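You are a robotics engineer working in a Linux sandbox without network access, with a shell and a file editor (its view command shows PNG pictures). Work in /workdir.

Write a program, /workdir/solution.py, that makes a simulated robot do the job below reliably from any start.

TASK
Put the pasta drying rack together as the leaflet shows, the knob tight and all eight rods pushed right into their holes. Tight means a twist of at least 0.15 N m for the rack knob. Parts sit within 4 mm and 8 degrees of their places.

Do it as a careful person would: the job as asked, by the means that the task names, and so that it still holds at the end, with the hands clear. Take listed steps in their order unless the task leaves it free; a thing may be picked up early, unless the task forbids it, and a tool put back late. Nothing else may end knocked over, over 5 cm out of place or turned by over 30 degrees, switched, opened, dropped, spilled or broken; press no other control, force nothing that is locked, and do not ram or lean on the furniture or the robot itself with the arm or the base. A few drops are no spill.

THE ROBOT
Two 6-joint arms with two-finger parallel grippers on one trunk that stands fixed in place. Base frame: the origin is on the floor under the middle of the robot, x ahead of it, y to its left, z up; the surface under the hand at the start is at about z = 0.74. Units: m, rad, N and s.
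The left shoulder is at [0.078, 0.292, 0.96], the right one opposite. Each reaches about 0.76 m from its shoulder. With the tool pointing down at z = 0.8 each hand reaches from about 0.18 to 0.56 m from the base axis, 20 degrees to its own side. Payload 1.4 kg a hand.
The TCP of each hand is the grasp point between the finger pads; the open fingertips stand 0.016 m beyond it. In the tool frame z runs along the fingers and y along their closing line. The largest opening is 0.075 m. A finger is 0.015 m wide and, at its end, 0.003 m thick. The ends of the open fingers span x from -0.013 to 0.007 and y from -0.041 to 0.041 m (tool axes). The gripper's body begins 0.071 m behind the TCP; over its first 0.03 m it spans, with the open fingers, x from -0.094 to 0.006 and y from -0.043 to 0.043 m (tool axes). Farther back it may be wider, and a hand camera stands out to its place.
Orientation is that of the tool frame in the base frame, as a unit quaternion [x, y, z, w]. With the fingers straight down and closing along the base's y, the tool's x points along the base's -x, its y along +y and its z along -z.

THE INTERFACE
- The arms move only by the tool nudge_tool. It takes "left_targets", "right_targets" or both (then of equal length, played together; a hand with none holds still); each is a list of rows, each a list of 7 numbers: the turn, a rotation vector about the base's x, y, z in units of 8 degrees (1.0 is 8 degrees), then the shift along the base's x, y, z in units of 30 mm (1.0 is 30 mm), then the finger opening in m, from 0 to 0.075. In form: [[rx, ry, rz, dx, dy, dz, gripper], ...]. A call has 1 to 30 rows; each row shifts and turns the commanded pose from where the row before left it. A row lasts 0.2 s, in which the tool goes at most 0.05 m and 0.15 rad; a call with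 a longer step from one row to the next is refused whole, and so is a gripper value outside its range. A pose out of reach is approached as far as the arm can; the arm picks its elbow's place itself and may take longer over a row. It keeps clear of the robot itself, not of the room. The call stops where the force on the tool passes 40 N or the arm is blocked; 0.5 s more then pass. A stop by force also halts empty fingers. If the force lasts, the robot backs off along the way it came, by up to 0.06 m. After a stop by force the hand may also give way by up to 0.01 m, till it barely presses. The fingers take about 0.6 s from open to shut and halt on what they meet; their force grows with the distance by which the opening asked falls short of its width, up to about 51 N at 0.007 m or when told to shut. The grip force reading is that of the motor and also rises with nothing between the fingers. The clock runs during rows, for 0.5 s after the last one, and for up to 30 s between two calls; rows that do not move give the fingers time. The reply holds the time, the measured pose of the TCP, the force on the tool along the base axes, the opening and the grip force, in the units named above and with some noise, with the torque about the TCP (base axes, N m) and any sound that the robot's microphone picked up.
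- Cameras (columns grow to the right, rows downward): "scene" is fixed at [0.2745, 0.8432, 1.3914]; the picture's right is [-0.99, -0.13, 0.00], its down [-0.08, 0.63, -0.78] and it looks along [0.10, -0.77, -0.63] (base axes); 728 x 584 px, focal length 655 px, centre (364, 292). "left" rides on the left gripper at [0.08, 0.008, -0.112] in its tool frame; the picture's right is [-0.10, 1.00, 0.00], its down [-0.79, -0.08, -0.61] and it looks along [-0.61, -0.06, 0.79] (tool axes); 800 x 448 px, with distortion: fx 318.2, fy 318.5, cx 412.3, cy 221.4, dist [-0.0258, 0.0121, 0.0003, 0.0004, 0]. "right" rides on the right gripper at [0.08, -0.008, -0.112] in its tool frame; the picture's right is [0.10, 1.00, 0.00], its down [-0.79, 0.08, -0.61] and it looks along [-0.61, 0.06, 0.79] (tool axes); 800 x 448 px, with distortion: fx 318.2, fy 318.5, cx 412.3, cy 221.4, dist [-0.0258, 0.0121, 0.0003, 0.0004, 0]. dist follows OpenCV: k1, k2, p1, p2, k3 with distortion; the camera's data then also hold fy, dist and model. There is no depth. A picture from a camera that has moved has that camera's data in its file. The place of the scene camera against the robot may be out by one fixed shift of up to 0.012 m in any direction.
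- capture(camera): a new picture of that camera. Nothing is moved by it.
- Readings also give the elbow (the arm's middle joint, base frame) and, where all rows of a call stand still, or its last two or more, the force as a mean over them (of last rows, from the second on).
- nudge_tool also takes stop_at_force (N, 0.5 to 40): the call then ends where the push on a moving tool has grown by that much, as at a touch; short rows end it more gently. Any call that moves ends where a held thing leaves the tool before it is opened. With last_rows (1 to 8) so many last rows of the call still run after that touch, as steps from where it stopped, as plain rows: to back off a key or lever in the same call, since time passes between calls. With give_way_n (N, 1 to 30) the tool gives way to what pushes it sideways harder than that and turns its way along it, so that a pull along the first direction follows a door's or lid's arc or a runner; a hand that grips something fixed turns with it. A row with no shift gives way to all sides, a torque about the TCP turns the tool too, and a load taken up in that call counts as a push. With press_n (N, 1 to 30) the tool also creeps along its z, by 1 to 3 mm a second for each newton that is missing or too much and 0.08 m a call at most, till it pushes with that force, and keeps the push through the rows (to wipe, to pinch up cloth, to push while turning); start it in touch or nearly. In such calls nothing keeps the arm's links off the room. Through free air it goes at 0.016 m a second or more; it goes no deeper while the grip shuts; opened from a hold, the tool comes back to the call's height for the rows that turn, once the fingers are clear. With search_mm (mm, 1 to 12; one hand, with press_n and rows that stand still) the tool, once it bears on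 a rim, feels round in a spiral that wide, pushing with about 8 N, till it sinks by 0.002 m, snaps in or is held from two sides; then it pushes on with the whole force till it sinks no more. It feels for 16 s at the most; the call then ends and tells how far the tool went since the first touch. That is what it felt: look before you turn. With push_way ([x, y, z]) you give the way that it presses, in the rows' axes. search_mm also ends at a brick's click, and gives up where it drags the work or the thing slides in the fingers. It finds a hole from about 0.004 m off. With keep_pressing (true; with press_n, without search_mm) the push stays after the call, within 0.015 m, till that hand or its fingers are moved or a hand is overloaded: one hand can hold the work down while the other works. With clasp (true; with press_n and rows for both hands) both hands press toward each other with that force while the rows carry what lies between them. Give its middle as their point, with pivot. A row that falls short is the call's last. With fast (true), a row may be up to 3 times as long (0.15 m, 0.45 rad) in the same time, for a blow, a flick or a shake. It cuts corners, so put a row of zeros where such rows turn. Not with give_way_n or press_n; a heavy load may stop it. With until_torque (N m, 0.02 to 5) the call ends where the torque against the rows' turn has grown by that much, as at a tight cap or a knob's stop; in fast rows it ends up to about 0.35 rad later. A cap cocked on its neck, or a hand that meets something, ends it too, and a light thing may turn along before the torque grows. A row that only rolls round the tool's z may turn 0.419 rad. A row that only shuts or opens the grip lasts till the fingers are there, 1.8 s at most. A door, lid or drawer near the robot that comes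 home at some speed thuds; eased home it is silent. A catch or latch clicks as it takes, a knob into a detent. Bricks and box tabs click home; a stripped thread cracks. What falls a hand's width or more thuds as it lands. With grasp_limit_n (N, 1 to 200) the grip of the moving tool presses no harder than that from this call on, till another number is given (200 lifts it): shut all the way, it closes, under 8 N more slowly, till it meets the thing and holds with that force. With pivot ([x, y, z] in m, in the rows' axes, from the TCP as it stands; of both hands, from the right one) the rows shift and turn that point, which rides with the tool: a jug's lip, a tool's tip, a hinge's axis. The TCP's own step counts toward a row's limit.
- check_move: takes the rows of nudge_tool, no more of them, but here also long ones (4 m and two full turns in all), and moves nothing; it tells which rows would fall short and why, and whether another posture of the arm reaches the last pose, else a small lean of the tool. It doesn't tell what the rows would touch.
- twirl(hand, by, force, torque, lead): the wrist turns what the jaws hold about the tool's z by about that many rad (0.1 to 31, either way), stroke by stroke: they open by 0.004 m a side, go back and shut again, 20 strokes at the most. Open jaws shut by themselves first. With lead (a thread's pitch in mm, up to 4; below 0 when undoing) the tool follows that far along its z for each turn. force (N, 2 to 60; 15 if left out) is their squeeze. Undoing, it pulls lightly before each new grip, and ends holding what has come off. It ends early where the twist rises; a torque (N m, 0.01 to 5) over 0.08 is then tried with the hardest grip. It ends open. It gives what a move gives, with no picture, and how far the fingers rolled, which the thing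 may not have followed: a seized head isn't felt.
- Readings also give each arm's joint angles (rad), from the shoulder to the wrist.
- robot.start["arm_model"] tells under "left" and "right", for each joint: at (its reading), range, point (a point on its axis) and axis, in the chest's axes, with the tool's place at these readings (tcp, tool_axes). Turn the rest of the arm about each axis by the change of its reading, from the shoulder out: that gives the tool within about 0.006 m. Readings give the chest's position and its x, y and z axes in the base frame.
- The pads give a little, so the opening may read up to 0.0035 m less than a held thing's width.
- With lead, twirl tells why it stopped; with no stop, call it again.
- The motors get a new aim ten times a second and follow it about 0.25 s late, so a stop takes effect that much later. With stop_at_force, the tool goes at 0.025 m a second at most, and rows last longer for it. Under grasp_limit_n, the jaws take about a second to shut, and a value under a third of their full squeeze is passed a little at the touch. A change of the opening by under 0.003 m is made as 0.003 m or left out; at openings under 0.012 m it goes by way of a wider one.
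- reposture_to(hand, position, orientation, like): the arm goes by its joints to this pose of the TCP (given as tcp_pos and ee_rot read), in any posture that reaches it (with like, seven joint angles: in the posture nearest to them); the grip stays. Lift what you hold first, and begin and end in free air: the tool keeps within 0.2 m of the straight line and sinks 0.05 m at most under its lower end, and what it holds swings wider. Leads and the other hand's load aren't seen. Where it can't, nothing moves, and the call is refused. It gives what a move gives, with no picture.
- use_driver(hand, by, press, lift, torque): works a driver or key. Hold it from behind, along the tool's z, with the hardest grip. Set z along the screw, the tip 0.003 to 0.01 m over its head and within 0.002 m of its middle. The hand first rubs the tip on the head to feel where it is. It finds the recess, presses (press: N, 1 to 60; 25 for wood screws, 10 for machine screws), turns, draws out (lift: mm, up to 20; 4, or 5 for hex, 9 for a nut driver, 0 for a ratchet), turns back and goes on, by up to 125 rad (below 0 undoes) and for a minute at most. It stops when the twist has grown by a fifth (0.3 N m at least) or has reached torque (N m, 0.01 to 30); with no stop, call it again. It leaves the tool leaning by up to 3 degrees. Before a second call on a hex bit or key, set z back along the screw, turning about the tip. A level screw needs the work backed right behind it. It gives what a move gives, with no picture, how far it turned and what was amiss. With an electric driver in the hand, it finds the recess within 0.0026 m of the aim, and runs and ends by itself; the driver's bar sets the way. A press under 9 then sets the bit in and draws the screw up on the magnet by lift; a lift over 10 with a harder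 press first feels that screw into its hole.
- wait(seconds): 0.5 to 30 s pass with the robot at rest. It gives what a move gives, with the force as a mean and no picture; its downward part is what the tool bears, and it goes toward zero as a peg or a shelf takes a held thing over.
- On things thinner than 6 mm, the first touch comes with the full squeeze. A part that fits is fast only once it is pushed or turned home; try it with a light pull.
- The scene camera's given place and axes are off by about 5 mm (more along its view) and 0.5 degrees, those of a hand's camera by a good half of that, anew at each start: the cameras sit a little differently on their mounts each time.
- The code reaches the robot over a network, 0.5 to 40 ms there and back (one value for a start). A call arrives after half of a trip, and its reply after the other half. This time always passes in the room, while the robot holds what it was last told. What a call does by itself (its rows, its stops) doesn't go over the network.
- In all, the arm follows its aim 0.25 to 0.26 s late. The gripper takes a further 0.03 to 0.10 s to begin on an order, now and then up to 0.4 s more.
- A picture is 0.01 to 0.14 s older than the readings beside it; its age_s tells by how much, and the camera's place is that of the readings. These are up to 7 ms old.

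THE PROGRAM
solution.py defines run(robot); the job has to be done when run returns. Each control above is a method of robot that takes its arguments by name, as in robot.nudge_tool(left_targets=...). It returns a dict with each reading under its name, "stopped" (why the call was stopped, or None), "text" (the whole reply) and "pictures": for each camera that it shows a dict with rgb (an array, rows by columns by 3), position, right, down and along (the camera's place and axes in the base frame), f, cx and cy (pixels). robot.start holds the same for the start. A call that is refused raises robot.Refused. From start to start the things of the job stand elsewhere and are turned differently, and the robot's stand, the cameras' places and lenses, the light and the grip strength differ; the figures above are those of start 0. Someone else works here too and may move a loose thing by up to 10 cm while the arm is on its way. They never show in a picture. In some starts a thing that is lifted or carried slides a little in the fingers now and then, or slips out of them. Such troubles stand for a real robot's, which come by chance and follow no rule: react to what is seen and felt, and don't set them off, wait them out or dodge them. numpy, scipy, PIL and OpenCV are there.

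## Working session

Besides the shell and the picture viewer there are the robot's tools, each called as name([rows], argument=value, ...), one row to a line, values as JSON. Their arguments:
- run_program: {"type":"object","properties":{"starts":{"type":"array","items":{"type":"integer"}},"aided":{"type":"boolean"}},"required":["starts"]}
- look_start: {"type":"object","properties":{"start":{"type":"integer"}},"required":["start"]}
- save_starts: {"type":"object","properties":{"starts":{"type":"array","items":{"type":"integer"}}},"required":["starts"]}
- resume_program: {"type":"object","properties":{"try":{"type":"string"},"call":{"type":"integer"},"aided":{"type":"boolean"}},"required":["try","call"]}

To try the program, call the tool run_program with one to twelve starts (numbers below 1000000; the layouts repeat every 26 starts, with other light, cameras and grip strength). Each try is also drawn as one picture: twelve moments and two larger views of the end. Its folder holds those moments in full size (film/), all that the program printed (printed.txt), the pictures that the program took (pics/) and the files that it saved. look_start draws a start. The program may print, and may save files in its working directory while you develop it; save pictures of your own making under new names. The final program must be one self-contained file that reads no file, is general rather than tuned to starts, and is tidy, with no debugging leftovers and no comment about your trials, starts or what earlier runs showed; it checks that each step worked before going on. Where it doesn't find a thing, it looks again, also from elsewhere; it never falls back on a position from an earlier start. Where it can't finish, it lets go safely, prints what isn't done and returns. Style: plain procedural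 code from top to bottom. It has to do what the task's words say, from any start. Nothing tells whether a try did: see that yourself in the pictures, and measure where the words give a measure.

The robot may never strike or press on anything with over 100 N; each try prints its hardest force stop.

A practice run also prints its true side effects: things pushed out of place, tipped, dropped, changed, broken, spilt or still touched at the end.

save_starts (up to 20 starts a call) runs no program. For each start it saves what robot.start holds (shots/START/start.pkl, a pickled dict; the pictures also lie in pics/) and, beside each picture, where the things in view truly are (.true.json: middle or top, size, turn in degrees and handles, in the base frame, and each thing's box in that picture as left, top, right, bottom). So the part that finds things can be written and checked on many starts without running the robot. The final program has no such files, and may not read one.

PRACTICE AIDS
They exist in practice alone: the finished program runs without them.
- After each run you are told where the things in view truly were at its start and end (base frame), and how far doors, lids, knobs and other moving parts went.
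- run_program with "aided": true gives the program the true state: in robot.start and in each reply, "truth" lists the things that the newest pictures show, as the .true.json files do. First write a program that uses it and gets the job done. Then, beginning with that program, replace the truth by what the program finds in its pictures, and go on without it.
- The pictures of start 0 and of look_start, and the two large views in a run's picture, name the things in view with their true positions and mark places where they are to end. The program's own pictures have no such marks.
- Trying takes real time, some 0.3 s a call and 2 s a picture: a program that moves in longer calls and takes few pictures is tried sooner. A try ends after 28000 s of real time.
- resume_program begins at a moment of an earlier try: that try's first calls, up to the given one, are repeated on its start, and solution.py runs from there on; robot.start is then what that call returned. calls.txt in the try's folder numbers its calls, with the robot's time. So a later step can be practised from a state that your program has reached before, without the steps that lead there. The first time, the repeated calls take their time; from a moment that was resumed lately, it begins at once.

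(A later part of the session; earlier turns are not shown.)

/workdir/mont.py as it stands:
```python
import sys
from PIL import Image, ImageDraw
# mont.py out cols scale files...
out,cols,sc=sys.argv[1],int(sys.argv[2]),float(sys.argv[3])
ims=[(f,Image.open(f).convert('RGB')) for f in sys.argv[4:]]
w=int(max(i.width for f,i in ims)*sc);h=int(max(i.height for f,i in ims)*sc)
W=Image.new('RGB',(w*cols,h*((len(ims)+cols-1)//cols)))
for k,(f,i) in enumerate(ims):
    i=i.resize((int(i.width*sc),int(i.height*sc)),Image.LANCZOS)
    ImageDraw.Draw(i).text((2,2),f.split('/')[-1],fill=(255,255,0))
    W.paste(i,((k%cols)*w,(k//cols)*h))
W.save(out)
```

View /workdir/tmp/kn.png

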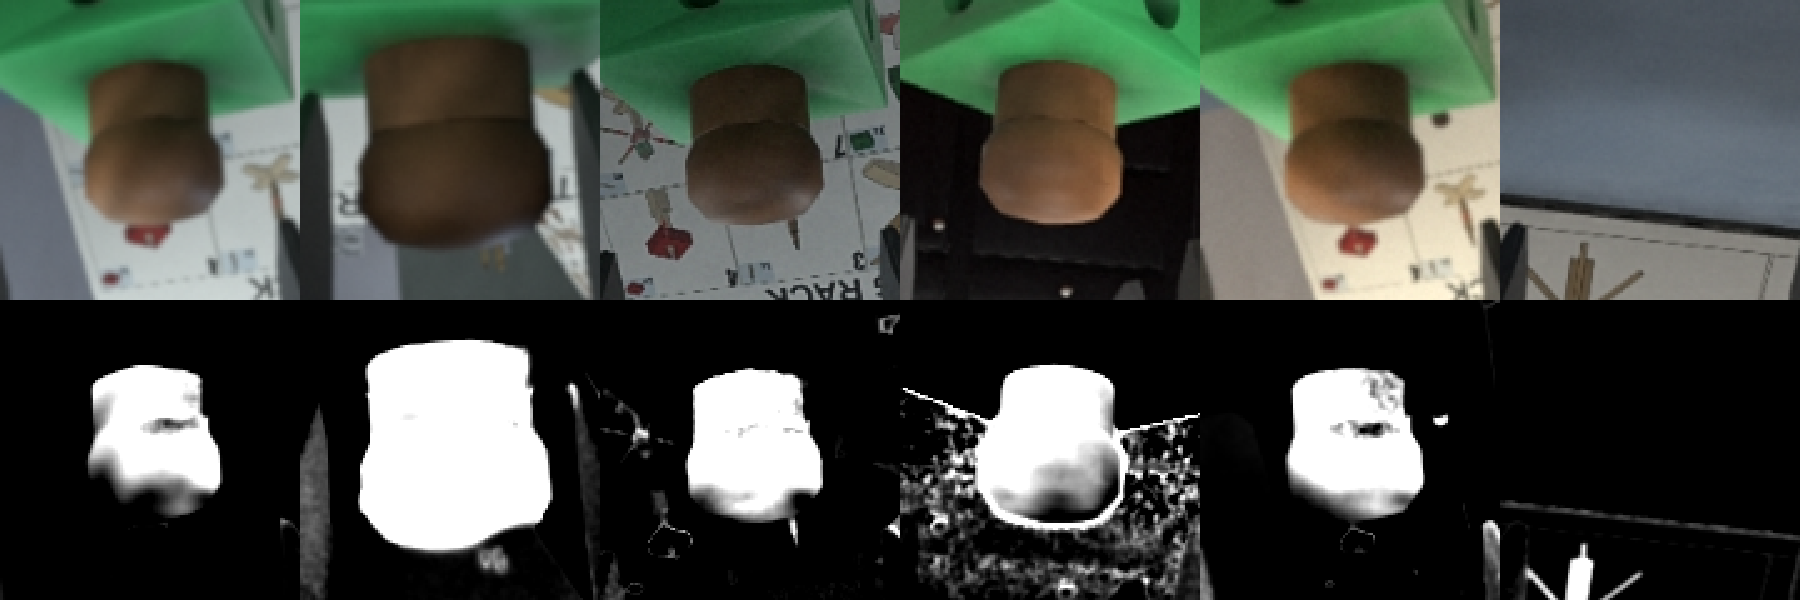

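```bash
cd /workdir; awk -F'[][ ]' '$2>=400 && $2<=450' runs/047_start50/log.txt | cut -c1-200 | head -90
```

```text
[404 620s|1161]   grip right 8.6
[406 622s|1165]   see right r7 0.87/0.9 r8 0.89/0.3 r6 0.87/0.4 r5 0.76/0.4 | 
[406 622s|1165] STEP
[407 622s|1166]   see scene LO 0.95/0.0 UP 0.77/0.0 PO 0.82/0.0 RE 0.81/0.0 GR 0.95/0.0 KN 0.58/0.0 r1 0.93/0.0 r2 0.86/0.0 r3 0.90/0.0 r5 0.87/0.0 r6 0.83/0.0 r8 0.85/0.0 | 
[407 622s|1166] PUSH_PAIR
[408 626s|1173]   move left miss [ 0.8  2.7 -1.1] F[-4.2, 3.1, -1.7] M0.01 w8.6 | r4 [ -1.3  -1.9 -27.7]
[409 626s|1174]   see left r4 0.80/0.1 UP 0.96/0.8 LO 0.99/0.8 | r4 [ -1.1  -2.9 -27.4]
[410 632s|1182]   move right miss [0.4 0.5 1.9] F[0.8, 0.6, -2.5] M-0.05 w8.6 | r4 [ -0.5  -3.4 -27. ] r7 [  1.8   0.8 -24.5]
[411 632s|1184]   see right r7 0.68/0.2 LO 0.98/1.5 UP 0.98/1.5 r1 0.85/1.1 | r4 [ -0.4  -3.3 -27.2] r7 [  1.   -0.2 -24.2]
[411 632s|1185]   search_in_hand (np.False_, '[-22.2   0.   15.4] [  0.2 -69.4   0.3]')
[412 635s|1188]   move left miss [0.7 0.1 1. ] F[0.3, 1.6, -0.2] M-0.07 w8.6 right miss [ 0.7  0.3 -0.8] F[-1.5, -1.3, -0.6] M0.04 w8.6 | r4 [ 1.3 -0.9 -5.1] r7 [-0.8  1.2 -4.7]
[413 635s|1189]   see left r4 0.78/0.2 PO 0.61/0.5 UP 0.98/0.6 LO 0.98/0.6 | r4 [ 1.5 -1.  -5.5] r7 [-0.9  1.3 -4.6]
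[414 635s|1191]   see right r7 0.71/0.4 PO 0.65/0.2 LO 0.99/0.4 UP 0.98/0.4 r1 0.85/0.4 | r4 [ 1.4 -1.  -5.5] r7 [-0.3  1.4 -4.5]
[414 635s|1191]   search_in_hand (np.False_, '[-22.3   0.   15.1] [  0.2 -69.5   0.3]')
[415 636s|1193]   move left miss [0.5 0.3 1.2] F[-1.0, 1.2, -0.2] M-0.02 w8.6 right miss [0.2 0.4 0.1] F[-1.7, -0.6, -0.7] M-0.09 w8.6 | r4 [ 1.3 -0.6 -4.6] r7 [ 0.3  0.1 -3.2]
[416 637s|1195]   move left miss [ 0.1 -0.8 -0.5] F[-0.5, -0.5, -0.6] M0.03 w8.6 right miss [-1.4 -0.6 -0.2] F[-2.4, -0.7, -0.3] M0.00 w8.6 | r4 [-0.5  0.6 -3.3] r7 [-0.5 -2.1 -4.2]
[417 637s|1196]   see left r4 0.80/0.1 UP 0.97/0.4 LO 0.98/0.4 | r4 [-0.5  0.8 -3.4] r7 [-0.5 -2.1 -4.3]
[418 637s|1197]   see right r7 0.64/0.2 LO 0.98/0.5 UP 0.98/0.5 r1 0.85/0.6 | r4 [-0.5  0.8 -3.4] r7 [-0.6 -2.3 -4.2]
[418 637s|1197]   search_in_hand (np.False_, '[-22.2   0.   15.1] [  0.3 -69.5   0.3]')
[418 637s|1197] PRINT Setback: the rack is not where it was
[418 637s|1197] AT look_at_tips < push_pair < work_on_rods < next_step < next_step < work
[418 637s|1197] GET_CLEAR
[419 639s|1201]   move left miss [-0.7 -2.6 -1.1] F[2.5, -1.4, 0.2] M0.03 w8.6 | r4 [ -2.1   2.  -18.1] r7 [-0.6 -2.3 -4.1]
[420 641s|1203]   move right miss [-1.3  1.9 -1.1] F[3.0, 0.7, 0.3] M-0.03 w8.6 | r4 [ -2.1   2.  -18.2] r7 [ -2.   -4.3 -18.8]
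[421 641s|1204]   see left LO 0.98/0.6 UP 0.97/0.6 | r4 [ -2.2   1.4 -18.3] r7 [ -2.   -3.6 -18.7]
[422 641s|1206]   see right LO 0.97/0.4 UP 0.98/0.4 PO 0.80/0.4 r1 0.88/0.4 r2 0.85/0.4 | r4 [ -2.1   1.6 -18.3] r7 [ -2.1  -4.1 -18.9]
[422 641s|1206] STEP
[423 641s|1207]   see scene LO 0.98/0.1 UP 0.84/0.1 r1 0.90/0.0 r5 0.88/0.0 r6 0.91/0.0 r8 0.87/0.0 | r4 [ -2.1   1.6 -18.3] r7 [ -2.1  -4.1 -18.9]
[423 641s|1208] PUSH_PAIR
[424 642s|1209]   move left miss [ 0.6  0.1 -0.1] F[2.7, -1.2, 0.3] M0.01 w8.6 | r4 [  0.1  -0.4 -25.1] r7 [ -2.1  -4.2 -18.9]
[425 642s|1210]   see left r4 0.78/0.3 UP 0.97/0.2 LO 0.98/0.2 | r4 [  0.3  -0.4 -25. ] r7 [ -2.1  -4.2 -19. ]
[426 643s|1212]   move right miss [-1.3 -0.7 -1.4] F[4.8, 2.1, 0.8] M-0.04 w8.6 | r4 [  0.2  -0.4 -25. ] r7 [ -1.7  -1.1 -25.6]
[427 643s|1214]   see right r7 0.60/0.0 UP 0.98/0.6 LO 0.97/0.7 r1 0.88/0.6 | r4 [  0.3  -0.3 -25.2] r7 [ -1.7  -1.2 -25.1]
[427 643s|1214]   search_in_hand (np.False_, '[-22.2   0.   15. ] [  0.3 -69.5   0.3]')
[428 646s|1218]   move left miss [-0.4  2.8 -0. ] F[-1.5, 0.6, -0.7] M-0.03 w8.6 right miss [ 2.  -1.8  0.4] F[-2.5, -1.2, 0.3] M0.00 w8.6 | r4 [ 0.4  0.  -7.7] r7 [ 0.4  2.6 -6.9]
[429 646s|1219]   see left r4 0.79/0.3 UP 0.97/0.1 LO 0.98/0.1 | r4 [ 0.9  0.  -7.7] r7 [ 0.4  2.6 -6.9]
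[430 646s|1220]   see right r7 0.69/0.3 PO 0.68/0.1 UP 0.98/0.2 LO 0.98/0.2 r1 0.88/0.3 | r4 [ 0.9  0.1 -7.7] r7 [ 0.8  2.6 -6.9]
[430 646s|1221]   search_in_hand (np.False_, '[-22.3  -0.1  14.8] [  0.3 -69.5   0.3]')
[431 647s|1223]   move left miss [-0.7  0.1 -0. ] F[-1.5, 0.5, -0.5] M-0.03 w8.6 right miss [ 1.5 -0.3  0.4] F[1.1, 0.0, 0.3] M0.01 w8.6 | r4 [ 0.2  0.8 -4.2] r7 [ 0.6  1.8 -3.9]
[432 648s|1224]   move left miss [-0.6  0.1 -0.1] F[-2.1, 0.8, -1.0] M-0.05 w8.6 right miss [0.6 0.5 0.1] F[-1.4, -0.7, -1.1] M-0.06 w8.6 | r4 [ 0.3  0.7 -4.2] r7 [ 0.5  0.6 -3.9]
[433 648s|1225]   see left r4 0.78/0.2 UP 0.97/0.3 LO 0.98/0.3 | r4 [ 0.2  1.  -4.2] r7 [ 0.5  0.5 -4. ]
[434 648s|1227]   see right r7 0.74/0.2 PO 0.62/0.5 UP 0.98/0.6 LO 0.98/0.6 r1 0.88/0.8 | r4 [ 0.2  1.  -4.1] r7 [ 0.   0.2 -4.3]
[434 648s|1227]   search_in_hand (np.False_, '[-22.1  -0.   14.8] [  0.3 -69.5   0.3]')
[435 650s|1229]   move left miss [-0.8 -0.6 -0.1] F[-1.6, 1.4, -0.8] M-0.03 w8.6 | r4 [ 0.3  1.  -4.1] r7 [-0.2  0.  -3.9]
[436 650s|1230]   move left miss [-0.1 -0.   0.1] F[-2.1, 0.2, -0.1] M-0.03 w8.6 | r4 [-0.4 -0.2 -4.1] r7 [-0.2  0.  -3.9]
[437 652s|1233]   move left miss [-0.5  3.4 -0.3] F[-2.2, 1.8, -1.3] M-0.02 w8.6 right miss [-0.4 -2.1 -0.5] F[-1.3, -1.0, -0.3] M-0.01 w8.6 | r4 [-1.4 -0.2  0.5] r7 [-0.8 -0.4  1.9]
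[438 653s|1236]   move left miss [0.5 7.6 0.9] F[0.1, 0.2, 1.0] M0.01 w8.6 right miss [ 1.3 -7.4  0.7] F[-2.4, -2.3, -1.4] M0.02 w8.6 | r4 [-1.4 -2.1  2.2] r7 [-0.5  2.   2.5]
[439 654s|1238]   move left miss [-0.7 -3.4 -1.5] F[0.3, -0.1, 1.2] M0.00 w8.6 right miss [ 0.4  4.4 -1.6] F[3.0, 1.1, 0.5] M-0.04 w8.6 | r4 [-1.3  1.4  6.6] r7 [-0.4 -0.7  7.9]
[440 655s|1242]   move left miss [-0.7  1.1 -0.8] F[-0.8, 6.0, -1.4] M-0.04 w8.6 right miss [-0.2  2.6 -1.3] F[-1.2, -4.7, -0.6] M0.02 w8.6 | r4 [-1.   0.3  6.5] r7 [-0.4 -0.6 11.6]
[441 656s|1244]   move left miss [ 0.   0.6 -0.9] F[-5.3, 7.2, -1.3] M0.05 w8.6 right miss [ 0.7 -0.7 -1. ] F[-1.2, -7.3, 0.4] M0.02 w8.6 | r4 [-1.3 -0.3  6.9] r7 [-0.8  1.2 11.9]
[442 658s|1246]   move left miss [-0.2  0.9 -0.9] F[-2.5, 9.7, 0.0] M-0.03 w8.6 right miss [ 1.5 -0.9 -0.8] F[-0.5, -8.1, 1.7] M0.00 w8.6 | r4 [-1.3 -0.5  6.9] r7 [-1.1  1.7 11.9]
[443 659s|1248]   move left miss [ 0.3  0.6 -0.7] F[-2.7, 10.9, 1.2] M-0.02 w8.6 right miss [ 1.3 -0.7 -1.9] F[2.4, -7.4, 1.0] M0.00 w8.6 | r4 [-1.2 -1.2  7.2] r7 [-1.5  2.1 12.2]
[444 660s|1251]   move left miss [ 0.1  1.3 -0.2] F[1.9, 2.1, -0.2] M0.00 w8.6 right miss [ 1.4 -0.  -0.6] F[1.8, -1.9, -0.4] M0.02 w8.6 | r4 [-0.9 -0.5  6.9] r7 [-0.2  1.5 13.1]
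[445 660s|1253]   see left r4 0.77/0.1 PO 0.42/3.3 UP 0.98/3.4 LO 0.98/3.4 | r4 [-0.8 -2.6  4.3] r7 [-0.2  3.6 15.6]
[446 660s|1255]   see right r7 0.75/0.1 PO 0.35/2.6 UP 0.85/2.8 LO 0.99/2.8 r2 0.85/1.6 | r4 [-0.9 -2.2  5. ] r7 [-0.3  2.2 13.4]
[446 660s|1255]   search_in_hand (np.False_, '[-22.1  -0.   14.8] [  0.3 -69.7   0.3]')
[446 660s|1255] PRINT Setback: the rack is not where it was
[446 660s|1255] AT look_at_tips < push_pair < work_on_rods < next_step < next_step < work
[446 660s|1255] GET_CLEAR
[447 663s|1261]   move left miss [-1.  -2.7 -0.6] F[3.4, -1.9, 0.3] M0.01 w8.6 | r4 [ -1.   -0.9 -18. ] r7 [ 0.5 -2.1 19.1]
[448 665s|1265]   move right miss [-0.4  2.6 -0.4] F[1.4, 0.1, -1.0] M0.00 w8.6 | r4 [ -0.1  -1.  -18.3] r7 [  0.9  -3.9 -18. ]
[449 665s|1266]   see left LO 0.98/2.2 UP 0.98/2.2 | r4 [ -0.2   0.2 -16.6] r7 [  0.8  -5.4 -19.8]
[450 665s|1267]   see right LO 0.97/1.5 UP 0.98/1.5 PO 0.84/1.3 r1 0.88/1.3 r2 0.85/1.3 | r4 [ -0.    0.1 -17.1] r7 [  1.   -5.5 -18.5]
[450 665s|1267] STEP
```

```bash
cd /workdir; python3 mont.py tmp/m.png 2 0.7 runs/047_start50/ov/413_left.jpg runs/047_start50/ov/414_right.jpg runs/047_start50/ov/445_left.jpg runs/047_start50/ov/423_scene.jpg;  awk -F'[][ ]' '$2>=368 && $2<=404' runs/047_start50/log.txt | cut -c1-200 | head -90
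```

```text
[368 576s|1086]   see left KN 0.78/0.5 GR 0.85/0.6 SP 0.83/0.6 RE 0.90/0.6 r1 0.76/0.5 | 
[368 576s|1086]   check_knob 0.1
[369 577s|1087]   grip right 59.4
[371 578s|1091]   see right LO 0.85/1.3 UP 0.95/1.3 PO 0.83/0.5 r2 0.76/1.0 r1 0.69/1.0 | 
[371 578s|1091] STEP
[372 578s|1093]   see scene LO 0.92/0.4 UP 0.92/0.4 PO 0.82/0.1 RE 0.93/0.2 GR 0.97/0.3 KN 0.81/0.4 r1 0.94/0.1 r2 0.86/0.1 r3 0.90/0.1 r4 0.90/0.1 r5 0.85/0.1 r6 0.91/0.1 r7 0.90/0.1 r8 0.85/0.1 | 
[372 578s|1093] TURN_RACK 0.775913525329873
[373 584s|1098] TAKE_HOLD left KN [-0.  0.  2.] [ 67.9 116.7 -30.1]
[375 585s|1101]   see left KN 0.61/0.3 GR 0.81/0.4 SP 0.84/0.4 RE 0.90/0.4 | 
[375 585s|1101] PRINT Setback: the rack knob is not where it was
[375 585s|1101] AT confirm < reach_for < take_hold < turn_rack < work_on_rods < next_step < next_step < work
[375 585s|1101] GET_CLEAR
[376 585s|1103]   see left RE 0.90/0.7 SP 0.84/0.7 GR 0.81/0.7 KN 0.61/0.8 r5 0.77/0.5 r6 0.85/0.5 | 
[377 585s|1105]   see right LO 0.84/1.2 UP 0.92/1.2 r5 0.82/0.4 r6 0.81/0.4 r7 0.74/0.4 r8 0.75/0.5 | 
[377 585s|1105] STEP
[378 585s|1106]   see scene LO 0.94/0.3 UP 0.92/0.3 PO 0.78/0.2 RE 0.95/0.2 GR 0.94/0.2 KN 0.81/0.9 r1 0.94/0.0 r2 0.87/0.0 r3 0.90/0.0 r4 0.90/0.0 r5 0.85/0.1 r6 0.88/0.1 r7 0.83/0.1 | 
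[378 585s|1106] TURN_RACK 0.7671390661210218
[378 585s|1107] TAKE_HOLD left KN [-0.  0.  2.] [ 67.6 116.8 -30.2]
[380 588s|1109]   see left KN 0.63/0.2 GR 0.84/0.2 SP 0.84/0.2 RE 0.88/0.3 | 
[383 592s|1113]   grip left 30.0
[384 595s|1122]   move left miss [ 2.   1.4 -0.2] F[-2.9, 1.6, -0.1] M0.18 w30.0 | 
[385 596s|1123]   grip left 51.0
[387 597s|1125]   see left GR 0.82/3.3 RE 0.91/3.3 KN 0.62/3.3 SP 0.81/3.3 r8 0.89/0.3 r7 0.87/0.3 | 
[387 597s|1125] STEP
[388 597s|1127]   see scene LO 0.98/0.6 UP 0.94/0.7 PO 0.81/0.4 RE 0.88/0.2 GR 0.95/0.1 KN 0.67/0.2 r1 0.93/0.0 r2 0.84/0.0 r3 0.90/0.0 r4 0.84/0.0 r5 0.85/0.0 r6 0.77/0.0 r7 0.76/0.0 | 
[388 597s|1128] PICK r4 
[388 597s|1128] TAKE_HOLD left r4 [ -7.7   0.  -25.1] [ 0. 75.  0.]
[390 604s|1134]   see left r4 0.92/0.7 r3 0.84/0.7 r2 0.83/0.8 r1 0.77/0.8 | 
[393 607s|1137]   grip left 8.6
[395 609s|1140]   see left r4 0.86/1.0 r3 0.85/0.5 r2 0.78/0.6 r1 0.85/0.7 | 
[395 609s|1140] STEP
[396 609s|1141]   see scene LO 0.98/0.1 UP 0.94/0.2 PO 0.81/0.1 RE 0.93/0.0 GR 0.95/0.0 KN 0.80/0.1 r1 0.94/0.0 r2 0.87/0.0 r3 0.89/0.0 r5 0.85/0.0 r6 0.83/0.0 r7 0.85/0.0 | 
[396 609s|1142] PICK r7 
[397 612s|1147] TAKE_HOLD right r7 [ -7.5   0.  -25.7] [ 0. 70.  0.]
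[399 615s|1154]   see right r7 0.92/0.7 r8 0.87/0.7 r6 0.87/0.8 r5 0.83/0.8 | 
[404 620s|1161]   grip right 8.6
```

View /workdir/tmp/m.png

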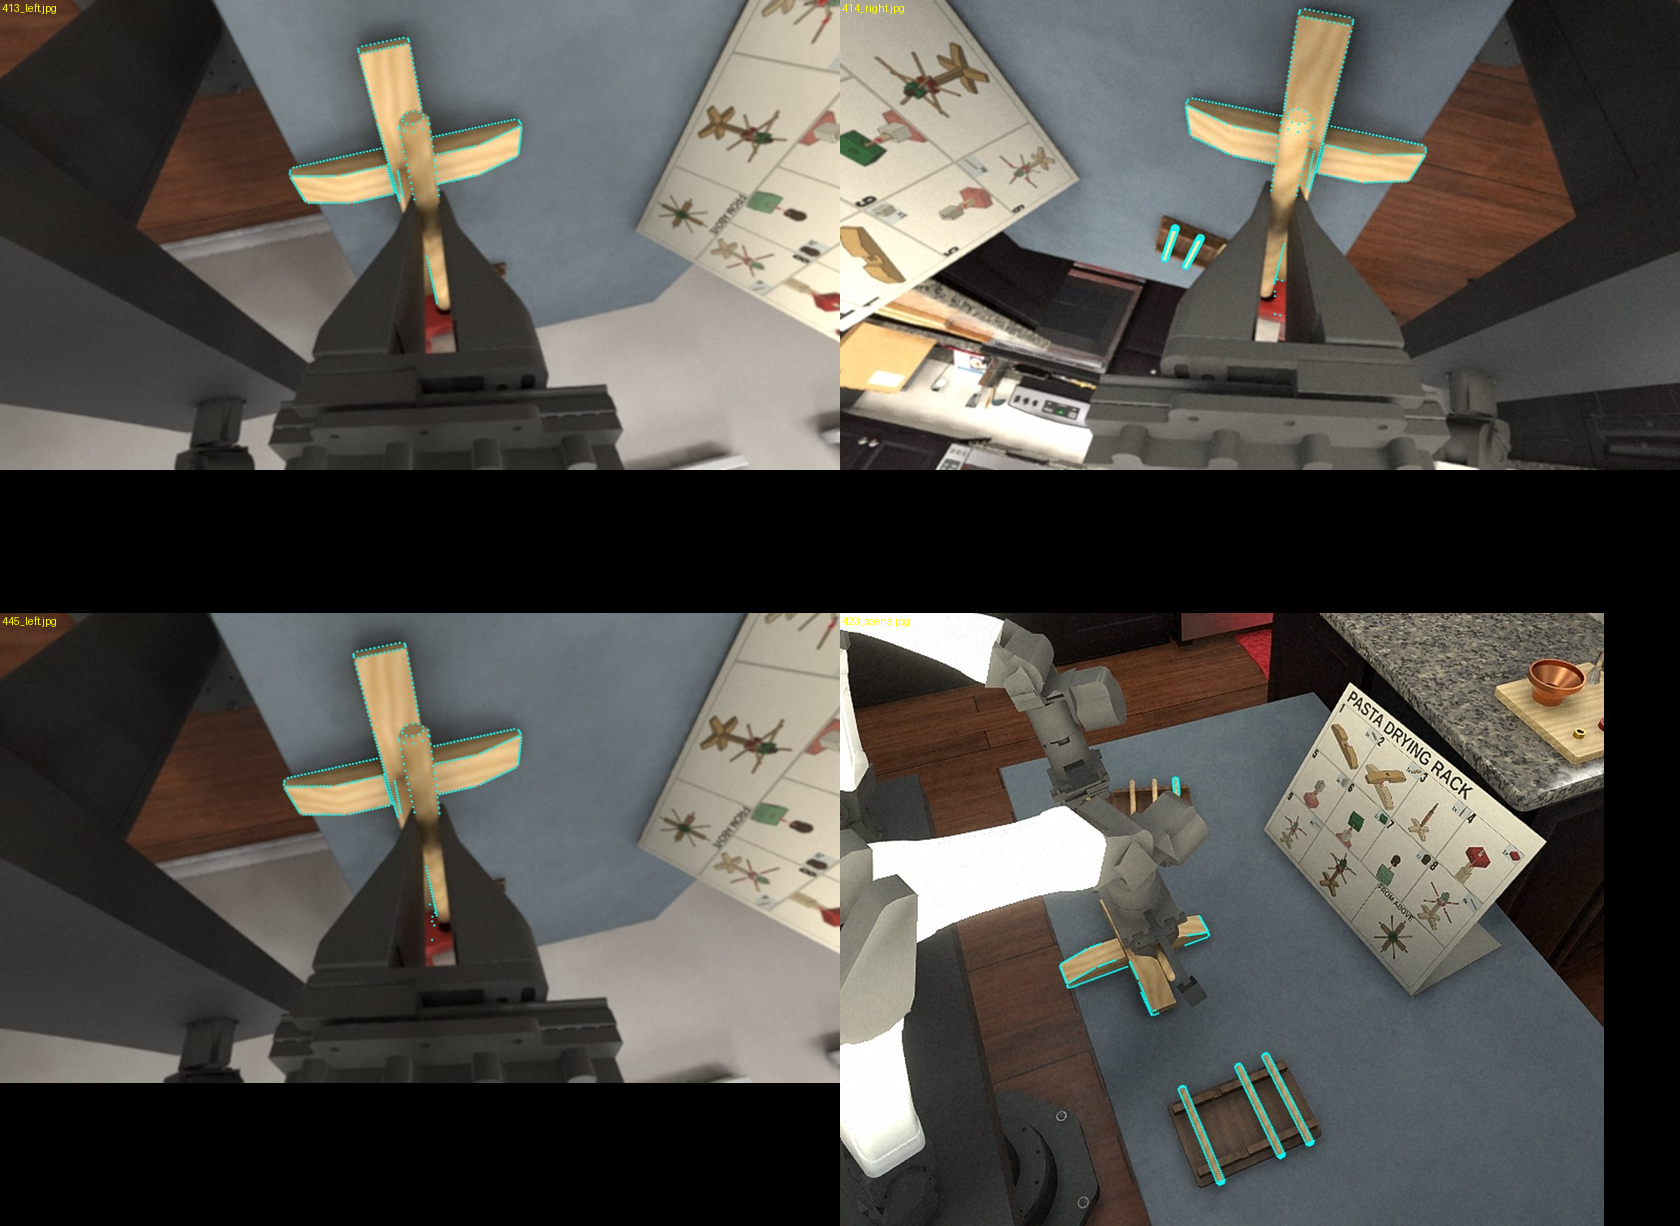

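```bash
cd /workdir; cat tmp/att.py; python3 tmp/att.py runs/047_* runs/045_* | cut -c1-220; awk -F'[][ ]' '$2>=395 && $2<=465' runs/047_start59/log.txt | cut -c1-200 | head -110
```

```text
import sys,re,glob
for f in sys.argv[1:]:
    out=[];cur=None
    for l in open(f+'/log.txt'):
        m=re.match(r'\[(\d+) (\d+)s\|\d+\] (.*)',l)
        if not m: continue
        c,t,s=int(m[1]),int(m[2]),m[3]
        if s.startswith(('FIT_ON','PUSH_PAIR','TIGHTEN','TURN_RACK','INSPECT')): cur=(s[:4]+s[6:9] if s[0]=='F' else s[:5],c,t)
        elif s.startswith(('STEP','END')) and cur: out.append('%s:%d'%(cur[0].replace('FIT_ ',''),c-cur[1])); cur=None
    print(f.split('/')[-1],' '.join(out))
047_start26 UP:36 PO:47 RE:24 SP:17 GR:28 KN:18 TIGHT:90 TURN_:12 TURN_:11 PUSH_:25 TURN_:5 TURN_:4 TURN_:4 TURN_:9 PUSH_:59 TURN_:12 PUSH_:25 TURN_:11 PUSH_:25 INSPE:21
047_start27 UP:24 PO:33 RE:24 SP:27 GR:25 KN:23 TIGHT:90 TURN_:11 TURN_:11 PUSH_:25 TURN_:10 PUSH_:25 TURN_:11 PUSH_:25 TURN_:10 PUSH_:25 INSPE:6 TURN_:10 PUSH_:20 INSPE:11
047_start28 UP:27 PO:43 RE:20 SP:25 GR:28 KN:23 TIGHT:89 TURN_:5 TURN_:4 TURN_:4 TURN_:4 TURN_:4
047_start29 UP:18 PO:33 RE:16 SP:17 GR:18 KN:17 TIGHT:88 TURN_:10 PUSH_:25 TURN_:12 PUSH_:43 TURN_:10 PUSH_:22 TURN_:10 PUSH_:25 INSPE:14
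047_start35 UP:19 PO:48 RE:22 SP:27 GR:18 KN:18 TIGHT:92 TURN_:12 PUSH_:25 TURN_:12 PUSH_:61 TURN_:10 PUSH_:25 TURN_:12 PUSH_:78 INSPE:7
047_start48 UP:23 PO:35 RE:23 SP:22 GR:27 KN:13 TIGHT:89 TURN_:12 PUSH_:25 TURN_:10 PUSH_:25 TURN_:10 PUSH_:25 TURN_:10 PUSH_:24 INSPE:8
047_start49 UP:20 PO:37 RE:19 SP:26 GR:20 KN:13 TIGHT:88 TURN_:12 PUSH_:25 TURN_:10 PUSH_:25 TURN_:10 PUSH_:23 TURN_:12 PUSH_:29 INSPE:5 TURN_:10 TURN_:11 PUSH_:20 INSPE:7
047_start50 UP:15 PO:33 RE:19 SP:42 GR:18 KN:17 TIGHT:90 TURN_:5 TURN_:9 PUSH_:15 PUSH_:27 PUSH_:11 PUSH_:11
047_start51 UP:14 PO:37 RE:19 SP:20 GR:24 KN:17 TIGHT:90 TURN_:5 TURN_:4 TURN_:4 TURN_:11 PUSH_:11 PUSH_:23 TURN_:12 PUSH_:25 TURN_:10 PUSH_:26 TURN_:10 PUSH_:25 INSPE:7
047_start57 UP:14 PO:43 RE:23 SP:22 GR:19 KN:18 TIGHT:88 TURN_:10 PUSH_:25 TURN_:10 PUSH_:25 TURN_:11 PUSH_:25 TURN_:11 PUSH_:25 INSPE:8
047_start59 UP:14 PO:39 RE:31 SP:28 GR:27 KN:16 TIGHT:90 TURN_:10 PUSH_:82 PUSH_:34 TURN_:10 PUSH_:97 PUSH_:47 PUSH_:99 PUSH_:30 PUSH_:52 TURN_:11 PUSH_:26 TURN_:10 PUSH_:43 INSPE:6 TURN_:12 PUSH_:22
047_start71 UP:19 PO:43 RE:32 SP:17 GR:15 KN:16 TIGHT:88 TURN_:10 PUSH_:25 TURN_:10 PUSH_:25 TURN_:10 PUSH_:25 TURN_:10 PUSH_:25 INSPE:7
045_start10 UP:34 PO:85 PO:87 PO:78 PO:64 PO:42 RE:28 SP:26 GR:19 KN:13 TIGHT:90 TURN_:11 PUSH_:25 TURN_:12 PUSH_:29 TURN_:10 PUSH_:25 TURN_:10 PUSH_:25 INSPE:11
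045_start13 UP:14 PO:20 RE:23 SP:21 GR:15 KN:26 TIGHT:90 TURN_:11 PUSH_:25 TURN_:10 PUSH_:28 TURN_:9 PUSH_:23 TURN_:10 PUSH_:25 INSPE:7
045_start15 UP:25 PO:36 RE:22 SP:30 GR:28 KN:13 TIGHT:89 TURN_:10 PUSH_:25 TURN_:11 PUSH_:25 TURN_:10 PUSH_:26 TURN_:11 PUSH_:29 INSPE:10
045_start19 UP:14 PO:74 RE:19
045_start20 UP:27 PO:21 PO:51 RE:24 SP:30 GR:15 KN:13 TIGHT:90 TURN_:10 PUSH_:25 TURN_:10 PUSH_:25 TURN_:12 PUSH_:25 TURN_:10 PUSH_:25 INSPE:7
045_start21 UP:44 PO:28 RE:23 SP:28 GR:20 KN:23 TIGHT:90 TURN_:11 PUSH_:24 TURN_:10 PUSH_:23 TURN_:10 PUSH_:25 TURN_:12 PUSH_:25 INSPE:7
045_start39 UP:27 PO:76 PO:79 PO:85 PO:69 PO:87
045_start4 UP:40 PO:97 PO:80 PO:71 PO:67 PO:66
045_start5 UP:28 PO:104 PO:67 PO:72 PO:72 PO:68
045_start6 UP:14 PO:68 PO:87 PO:80 PO:54 PO:62
045_start8 UP:14 PO:18 RE:27 SP:22 GR:22 KN:18 TIGHT:88 TURN_:12 PUSH_:25 TURN_:10 PUSH_:25 TURN_:10 PUSH_:25 TURN_:10 PUSH_:25 INSPE:7
045_start9 UP:14 PO:80 PO:70 PO:67 PO:59 PO:64
[395 592s|1189]   move left miss [1.1 0.2 0.1] F[-1.2, 1.8, -0.6] M0.00 w8.7 right miss [0.4 0.5 1.4] F[1.6, 0.3, 0.9] M-0.01 w8.7 | r4 [ 0.1 -0.9 -3.9] r8 [ 1.6  0.1 -3.5]
[396 592s|1190]   move left miss [-1.2  0.4 -0.8] F[-0.6, 1.1, -0.3] M-0.03 w8.7 right miss [-0.  -1.1 -0.2] F[-1.3, -1.8, -0.6] M0.05 w8.7 | r4 [-1.1  1.  -4.3] r8 [-0.3  0.5 -4.7]
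[397 594s|1193]   move left miss [-1.1  1.3  0.1] F[-3.2, 1.9, -0.5] M-0.01 w8.7 right miss [ 0.4 -1.9  0.1] F[-1.4, -1.9, 0.2] M-0.02 w8.7 | r4 [-0.5  0.8  2.6] r8 [-0.4  0.6  2.1]
[398 595s|1196]   move left miss [-1.1  2.9 -0.4] F[-1.6, 2.9, -1.3] M0.00 w8.7 right miss [-0.   0.2 -0.4] F[-1.9, -1.2, -1.2] M0.01 w8.7 | r4 [-1.   0.6  7.1] r8 [-0.5  0.2 10.2]
[399 596s|1199]   move left miss [-0.4  0.7  0. ] F[-2.6, 2.3, -1.8] M0.01 w8.7 right miss [-0.3  0.3 -0.6] F[0.5, -1.4, 0.1] M0.01 w8.7 | r4 [-1.   0.6  7.4] r8 [-0.8  0.1 11.5]
[400 597s|1201]   move left miss [-1.5  1.2 -0.2] F[1.7, 2.1, 0.0] M-0.02 w8.7 right miss [-0.1 -0.8 -0.4] F[-2.3, -4.7, -0.7] M-0.01 w8.7 | r4 [-1.   1.2  7.1] r8 [-0.9 -0.2 11.7]
[401 598s|1204]   move left miss [-0.7  0.9 -0.4] F[-0.1, 6.5, -0.2] M-0.03 w8.7 right miss [ 0.4 -0.  -0.2] F[0.3, -5.6, 1.1] M-0.05 w8.7 | r4 [-1.3  0.6  7.1] r8 [-0.5  1.2 12.6]
[402 600s|1206]   move left miss [-0.2  1.  -0.5] F[-1.2, 9.0, 0.2] M-0.01 w8.7 right miss [ 1.  -0.7 -0.5] F[-1.0, -7.7, 0.7] M0.01 w8.7 | r4 [-1.4  0.   7. ] r8 [-0.9  1.8 12.9]
[403 601s|1209]   move left miss [ 0.2  1.6 -0.6] F[0.8, 10.3, 0.1] M0.00 w8.7 right miss [ 1.4 -0.7 -1.3] F[2.0, -7.3, 2.1] M-0.02 w8.7 | r4 [-1.5 -0.5  6.4] r8 [-1.4  2.3 13.2]
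[404 602s|1212]   move left miss [ 0.7  1.  -0.7] F[-1.4, 2.3, -1.1] M-0.02 w8.7 right miss [ 0.7 -0.  -0.6] F[0.0, -2.5, -0.5] M-0.02 w8.7 | r4 [-0.8 -0.1  6.5] r8 [ 0.   0.5 14.2]
[405 602s|1214]   see left r4 0.69/0.6 PO 0.63/1.9 UP 0.97/2.3 LO 0.98/2.2 r6 0.68/2.3 | r4 [ 0.1 -0.2  4.5] r8 [ 0.  -0.3 15.7]
[405 602s|1214]   search_in_hand (np.False_, '[-23.    0.5  13.6] [  0.2 -70.4  -0.2]')
[406 602s|1217]   see right r8 0.84/0.1 PO 0.82/2.1 UP 0.85/2.4 LO 0.99/2.4 | r4 [-0.2 -0.1  5. ] r8 [-0.1 -0.  13.7]
[407 604s|1220]   move left miss [0.1 0.7 1. ] F[0.7, -0.6, 0.4] M0.01 w8.7 right miss [-0.3 -0.1 -0.2] F[1.7, 0.4, -1.5] M-0.03 w8.7 | r4 [ 1.3 -0.6  4.4] r8 [-0.  -0.4 13.6]
[408 605s|1223]   move left miss [ 1.  -1.1  3.1] F[3.8, -2.3, 0.2] M0.05 w8.7 | r4 [ 3.7 -1.4 -3.8] r8 [-0.1 -0.5 13.6]
[409 605s|1224]   see left r4 0.73/0.3 PO 0.72/1.5 UP 0.97/1.6 LO 0.98/1.6 r6 0.81/0.9 | r4 [ 3.7 -0.4 -3. ] r8 [-0.1 -1.3 12.7]
[409 605s|1224]   search_in_hand (np.False_, '[-22.8   0.4  13.6] [  0.2 -70.7  -0.2]')
[410 606s|1227]   move left miss [1.5 0.6 1.9] F[3.5, -1.8, 0.8] M-0.02 w8.7 | r4 [ 2.1 -1.7 -4.7] r8 [-0.1 -1.3 12.7]
[411 607s|1229]   move left miss [1.4 1.2 0.9] F[1.7, -0.7, 1.0] M-0.05 w8.7 | r4 [ 1.3 -1.4 -5.3] r8 [-0.1 -1.3 12.7]
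[412 607s|1230]   see left r4 0.69/0.2 PO 0.66/0.5 UP 0.98/0.6 LO 0.98/0.6 r6 0.74/0.6 | r4 [ 1.2 -2.  -5.5] r8 [-0.1 -1.  12.6]
[412 607s|1231]   search_in_hand (np.False_, '[-22.6   0.4  13.6] [  0.2 -70.6  -0.2]')
[413 608s|1234]   move left miss [1.2 0.9 0.8] F[2.4, -1.0, 0.0] M-0.04 w8.7 | r4 [ 0.8 -1.4 -5. ] r8 [-0.  -1.  12.6]
[414 609s|1235]   move left miss [0.5 0.1 0.7] F[2.7, 0.4, 0.1] M-0.02 w8.7 | r4 [ 0.9 -0.7 -4.2] r8 [-0.1 -1.1 12.6]
[415 610s|1238]   move left miss [-0.9  0.2  1.1] F[-1.5, 1.5, -0.2] M-0.03 w8.7 | r4 [0.9 1.  3.8] r8 [-0.1 -1.1 12.6]
[416 612s|1241]   move left miss [-0.4  4.6  0.5] F[-3.1, 3.5, -1.4] M-0.03 w8.7 | r4 [-1.1 -0.6  5.2] r8 [-0.2 -1.1 12.5]
[417 613s|1244]   move left miss [-0.1 -0.   0.1] F[2.1, 2.2, -0.7] M0.03 w8.7 right miss [-0.5 -2.4 -0.2] F[-4.5, -4.7, -0.2] M0.08 w8.7 | r4 [-0.7 -0.2  6.2] r8 [-1.2 -0.1 11.1]
[418 614s|1246]   move left miss [0.  1.2 0.2] F[2.7, 1.9, 1.0] M0.04 w8.7 right miss [-0.5 -0.7 -0.7] F[-1.1, -4.6, -0.8] M0.03 w8.7 | r4 [-0.5 -0.2  6. ] r8 [-1.2 -0.4 11.3]
[419 615s|1249]   move left miss [ 0.7  2.5 -0.3] F[2.4, 5.5, 0.0] M-0.03 w8.7 right miss [ 1.1 -0.  -1.2] F[-1.1, -5.9, -1.2] M0.02 w8.7 | r4 [-1.2 -1.3  4.4] r8 [-1.2  1.2 12.3]
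[420 616s|1252]   move left miss [ 1.6  1.8 -0.8] F[3.7, 6.6, 1.1] M0.05 w8.7 right miss [ 0.5 -1.1 -1.1] F[1.7, -7.6, 0.7] M-0.01 w8.7 | r4 [-1.6 -2.1  3.6] r8 [-1.3  2.  12.2]
[421 617s|1255]   move left miss [ 1.7  1.5 -1.2] F[1.0, 8.6, 0.3] M-0.02 w8.7 right miss [ 1.  -1.1 -1.1] F[-1.4, -9.8, -1.1] M-0.01 w8.7 | r4 [-2.  -2.2  3.1] r8 [-1.6  2.  12. ]
[422 618s|1257]   move left miss [-0.3 -0.4 -1.1] F[1.8, 1.7, 0.7] M0.04 w8.7 right miss [-0.6  1.  -0.8] F[0.6, -3.1, -0.7] M-0.02 w8.7 | r4 [-0.8  0.6  4.6] r8 [-0.2 -1.  14.1]
[423 618s|1258]   see left r4 0.72/0.1 PO 0.71/1.8 UP 0.97/1.8 LO 0.98/1.8 r6 0.66/1.1 | r4 [-0.5 -0.2  3.1] r8 [-0.2 -0.3 15.3]
[423 618s|1259]   search_in_hand (np.False_, '[-22.6   0.4  13.5] [  0.2 -70.6  -0.1]')
[424 618s|1262]   see right r8 0.81/0.1 PO 0.81/0.6 UP 0.86/0.7 LO 0.99/0.7 | r4 [-0.6 -0.5  3.1] r8 [-0.2  0.  14.8]
[425 620s|1265]   move left miss [-0.6 -0.6  0.6] F[2.7, -0.1, 0.3] M0.03 w8.7 right miss [-0.3  0.3  0.4] F[2.6, 2.1, -0.7] M0.05 w8.7 | r4 [0.3 0.3 3.7] r8 [ 0.5 -0.4 15.1]
[426 622s|1267]   move left miss [-0.1  1.9  2.2] F[2.8, -0.7, 0.4] M-0.03 w8.7 | r4 [ 2.  -0.3 -6.9] r8 [ 0.4 -0.6 15.1]
[427 622s|1268]   see left r4 0.71/0.1 PO 0.71/1.4 UP 0.97/1.5 LO 0.99/1.5 r6 0.71/0.4 | r4 [ 2.1  0.5 -5.8] r8 [ 0.4 -1.3 14.1]
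[427 622s|1268]   search_in_hand (np.False_, '[-22.6   0.4  13.4] [  0.2 -70.8  -0.2]')
[428 623s|1271]   move left miss [-0.7  0.3  1.5] F[1.9, -1.5, 0.7] M-0.02 w8.7 | r4 [ 1.6  1.1 -4.6] r8 [ 0.4 -1.3 14.1]
[429 624s|1272]   move left miss [ 1.2  2.7 -0. ] F[2.4, 0.2, -0.1] M-0.04 w8.7 | r4 [ 0.5 -1.5 -6.9] r8 [ 0.4 -1.3 14.1]
[430 624s|1274]   see left r4 0.66/0.1 PO 0.64/0.3 UP 0.97/0.3 LO 0.99/0.3 r6 0.79/0.2 | r4 [ 0.4 -1.8 -7. ] r8 [ 0.4 -1.  14.2]
[430 624s|1275]   search_in_hand (np.False_, '[-22.6   0.4  13.5] [  0.2 -70.8  -0.2]')
[431 625s|1278]   move left miss [-0.4  0.1 -0.1] F[1.0, 1.4, -1.5] M-0.01 w8.7 | r4 [-0.3  0.6 -4.5] r8 [ 0.4 -1.  14.2]
[432 626s|1279]   move left miss [-0.6  0.3 -0.1] F[-0.3, 1.2, -0.9] M-0.03 w8.7 | r4 [-0.2  0.6 -4.5] r8 [ 0.4 -1.  14.2]
[433 627s|1282]   move left miss [-0.9  0.3  2.5] F[-1.6, 2.4, -0.2] M-0.06 w8.7 | r4 [2.7 0.6 3.7] r8 [ 0.4 -1.  14.2]
[434 629s|1284]   move left miss [-0.6  4.5  3.5] F[-1.8, 3.3, 0.2] M-0.04 w8.7 | r4 [ 2.4 -0.6  5.4] r8 [ 0.2 -0.6 13.5]
[435 630s|1287]   move left miss [ 1.2 -0.3  1.8] F[-1.4, 2.6, 2.5] M0.02 w8.7 right miss [ 0.2 -2.4  0.4] F[1.4, -2.2, -0.9] M0.04 w8.7 | r4 [ 1.8 -1.   6.7] r8 [-0.5  0.9 12. ]
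[436 631s|1291]   move left miss [2.6 1.1 2.5] F[0.6, 3.2, 2.3] M-0.07 w8.7 right miss [ 1.6 -0.9  0. ] F[-1.0, -3.8, -1.5] M0.02 w8.7 | r4 [ 2.6 -3.2  6.7] r8 [-0.5  1.8 12. ]
[437 632s|1293]   move left miss [ 2.7 -6.9  1.4] F[1.8, 3.8, 0.2] M-0.01 w8.7 right miss [ 0.5  4.3 -0.8] F[-0.1, -5.1, -0.9] M0.00 w8.7 | r4 [ 3.4 -1.9 14.7] r8 [ 0.6  0.7 17.4]
[438 633s|1295]   move left miss [1.9 0.6 0.4] F[-1.1, 10.3, 1.0] M0.00 w8.7 right miss [ 0.6 -1.6 -0.2] F[0.2, -8.8, 1.5] M0.05 w8.7 | r4 [ 1.  -2.8 15.2] r8 [ 0.2  1.6 16.8]
[439 634s|1298]   move left miss [2.  1.1 0.5] F[1.6, 8.9, 1.5] M-0.01 w8.7 right miss [ 0.7 -1.2 -0.1] F[-1.8, -9.0, 1.1] M0.04 w8.7 | r4 [ 0.6 -2.8 15.2] r8 [-0.   1.6 16.6]
[440 636s|1300]   move left miss [ 1.1 -0.7  0.9] F[3.1, 0.9, 0.8] M0.06 w8.7 right miss [-0.2  1.3  0.3] F[-1.7, -4.4, 0.0] M0.00 w8.7 | r4 [ 1.7 -0.5 16.9] r8 [ 1.2 -0.2 19. ]
[441 636s|1301]   see left r4 0.62/0.4 PO 0.69/0.5 UP 0.97/0.4 LO 0.99/0.4 r6 0.77/0.3 | r4 [ 2.1  0.3 16.9] r8 [ 1.2 -0.7 18.5]
[441 636s|1302]   search_in_hand (np.False_, '[-22.2   0.4  13.4] [  0.2 -71.2  -0.2]')
[442 636s|1305]   see right r8 0.76/0.2 PO 0.82/1.3 UP 0.86/1.4 LO 0.99/1.4 | r4 [ 2.3  0.3 16.3] r8 [ 1.4 -0.4 19.8]
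[443 638s|1307]   move left miss [-0.3 -0.6  0.1] F[1.2, -0.4, -0.5] M0.02 w8.7 right miss [-0.6 -0.   0.3] F[-0.3, -0.7, 0.0] M-0.04 w8.7 | r4 [ 2.6  0.8 16.8] r8 [ 1.7 -1.1 19.8]
[444 639s|1310]   move left miss [1.  1.3 2.5] F[0.1, 4.1, 1.0] M-0.01 w8.7 right miss [ 0.1 -1.5  0.9] F[-2.1, -5.2, 0.3] M0.07 w8.7 | r4 [ 2.  -1.5 16.5] r8 [ 0.7  1.1 19.3]
[445 640s|1313]   move left miss [1.1 1.4 1.6] F[1.5, 4.5, 2.4] M0.00 w8.7 right miss [ 0.7 -1.6  0.7] F[-2.8, -7.1, 0.9] M0.03 w8.7 | r4 [ 1.6 -1.6 16.2] r8 [ 0.1  1.2 18.7]
[446 641s|1315]   move left miss [1.1 1.7 1.5] F[1.3, 6.4, 0.9] M-0.01 w8.7 right miss [ 0.7 -1.1  0.8] F[0.6, -7.4, 1.4] M0.04 w8.7 | r4 [ 1.5 -1.7 15.5] r8 [ 0.1  1.2 18.5]
[447 642s|1317]   move left miss [1.9 1.3 1. ] F[0.1, 8.7, 1.3] M0.05 w8.7 right miss [ 0.9 -1.5  0.5] F[-0.8, -9.3, -0.1] M0.01 w8.7 | r4 [ 1.1 -2.6 15.2] r8 [-0.4  2.  17.9]
[448 644s|1320]   move left miss [3.1 0.8 0.6] F[-0.7, 10.5, 1.8] M0.00 w8.7 right miss [ 1.8 -1.3 -0.2] F[1.2, -9.2, 2.2] M0.04 w8.7 | r4 [ 0.8 -3.9 15.5] r8 [-0.9  3.  17.5]
[449 645s|1323]   move left miss [ 1.1 -0.7  1.7] F[3.8, 0.6, 0.1] M0.00 w8.7 right miss [0.7 1.2 0.2] F[2.4, -1.9, 0.7] M-0.04 w8.7 | r4 [ 2.2 -1.  17.3] r8 [ 0.7  0.7 19.7]
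[450 645s|1324]   see left r4 0.70/0.3 PO 0.74/0.7 UP 0.98/0.4 LO 0.98/0.4 r6 0.75/0.2 | r4 [ 2.1 -0.1 16.8] r8 [ 0.7 -0.2 19.9]
[450 645s|1325]   search_in_hand (np.False_, '[-21.9   0.4  13.4] [  0.2 -71.4  -0.1]')
[451 645s|1328]   see right r8 0.81/0.1 PO 0.82/0.7 UP 0.86/0.8 LO 0.99/0.9 | r4 [ 2.  -0.  17.2] r8 [ 0.7  0.2 19.3]
[452 647s|1331]   move left miss [-0.8 -0.4  0.2] F[2.3, -0.8, 0.4] M0.03 w8.7 right miss [ 0.1  0.3 -0. ] F[-0.7, -0.4, -0.7] M-0.01 w8.7 | r4 [ 2.5  0.9 17.6] r8 [ 1.  -0.  19.6]
[453 648s|1334]   move left miss [-0.2  1.5  1.8] F[-2.3, 4.9, -0.3] M-0.02 w8.7 right miss [ 0.5 -2.4  1.6] F[-0.7, -2.7, 1.2] M-0.01 w8.7 | r4 [ 1.2 -0.2 17.1] r8 [ 0.9  1.3 18.1]
[454 649s|1337]   move left miss [1.5 1.1 1. ] F[0.1, 4.7, 2.0] M-0.05 w8.7 right miss [ 1.6 -1.1  1.3] F[-1.0, -4.3, -0.1] M0.03 w8.7 | r4 [ 0.6 -2.  17. ] r8 [ 0.6  2.3 17.9]
[455 650s|1340]   move left miss [1.7 1.6 1.2] F[2.4, 4.7, 1.4] M0.05 w8.7 right miss [ 1.8 -1.5  1. ] F[1.3, -5.8, 1.2] M0.00 w8.7 | r4 [ 0.9 -2.3 16.4] r8 [ 0.2  2.6 17.3]
[456 651s|1342]   move left miss [2.5 1.6 1. ] F[0.8, 9.8, 1.4] M-0.05 w8.7 right miss [ 2.2 -1.4  0.3] F[-2.5, -9.4, -0.2] M-0.02 w8.7 | r4 [ 0.4 -3.3 15.8] r8 [-0.6  3.3 16.8]
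[457 652s|1344]   move left miss [3.1 1.2 0.6] F[1.9, 9.4, 1.8] M-0.04 w8.7 right miss [ 2.6 -1.1 -0.2] F[2.6, -10.2, 3.6] M-0.01 w8.7 | r4 [ 0.3 -4.  15.6] r8 [-0.8  4.  16.6]
[458 654s|1347]   move left miss [-0.  -1.   0.9] F[2.6, 2.5, 1.1] M-0.01 w8.7 right miss [0.2 0.8 0.1] F[5.0, -0.2, 1.3] M-0.06 w8.7 | r4 [ 1.3  0.1 17.7] r8 [ 0.7  0.7 18.3]
[459 654s|1348]   see left r4 0.74/0.2 PO 0.72/2.0 UP 0.97/0.5 LO 0.96/0.5 r5 0.69/0.4 | r4 [ 1.5 -0.8 20.4] r8 [ 0.4  1.8 15.5]
[459 654s|1348]   search_in_hand (np.False_, '[-21.8   0.3  13.4] [  0.3 -71.7  -0.1]')
[460 654s|1350]   see right r8 0.79/0.1 PO 0.81/1.0 UP 0.86/0.8 LO 0.99/0.7 | r4 [ 1.4 -0.4 19.3] r8 [ 0.4  0.9 16.3]
[461 656s|1352]   move left miss [-0.4 -0.6 -0.1] F[0.5, 0.7, -0.2] M-0.02 w8.7 right miss [-0.9 -0.1  0.3] F[0.0, 0.0, -1.1] M-0.01 w8.7 | r4 [ 1.2  0.2 19.9] r8 [ 0.7  0.  16.2]
[461 656s|1352] PRINT Setback: a rod does not go into the red hub
[461 656s|1352] AT push_pair < work_on_rods < next_step < next_step < work
[461 656s|1352] GET_CLEAR
[462 658s|1356]   move left miss [-1.6 -2.2  2.8] F[1.1, -1.6, -0.5] M0.02 w8.7 | r4 [  4.8   2.2 -17.9] r8 [ 1.9 -1.9 18.6]
[463 660s|1359]   move right miss [0.8 2.9 2.1] F[3.6, 1.7, 0.8] M-0.02 w8.7 | r4 [  4.6   2.2 -18.2] r8 [  3.2  -1.6 -17.9]
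[464 660s|1360]   see left LO 0.98/0.8 UP 0.96/0.8 PO 0.76/0.8 r5 0.84/0.3 | r4 [  4.4   1.5 -17.5] r8 [  3.3  -1.2 -18.6]
[465 660s|1362]   see right LO 0.99/1.4 UP 0.98/1.4 PO 0.75/1.2 | r4 [  4.6   1.6 -18. ] r8 [  3.4  -1.4 -17.5]
[465 660s|1362] STEP
```

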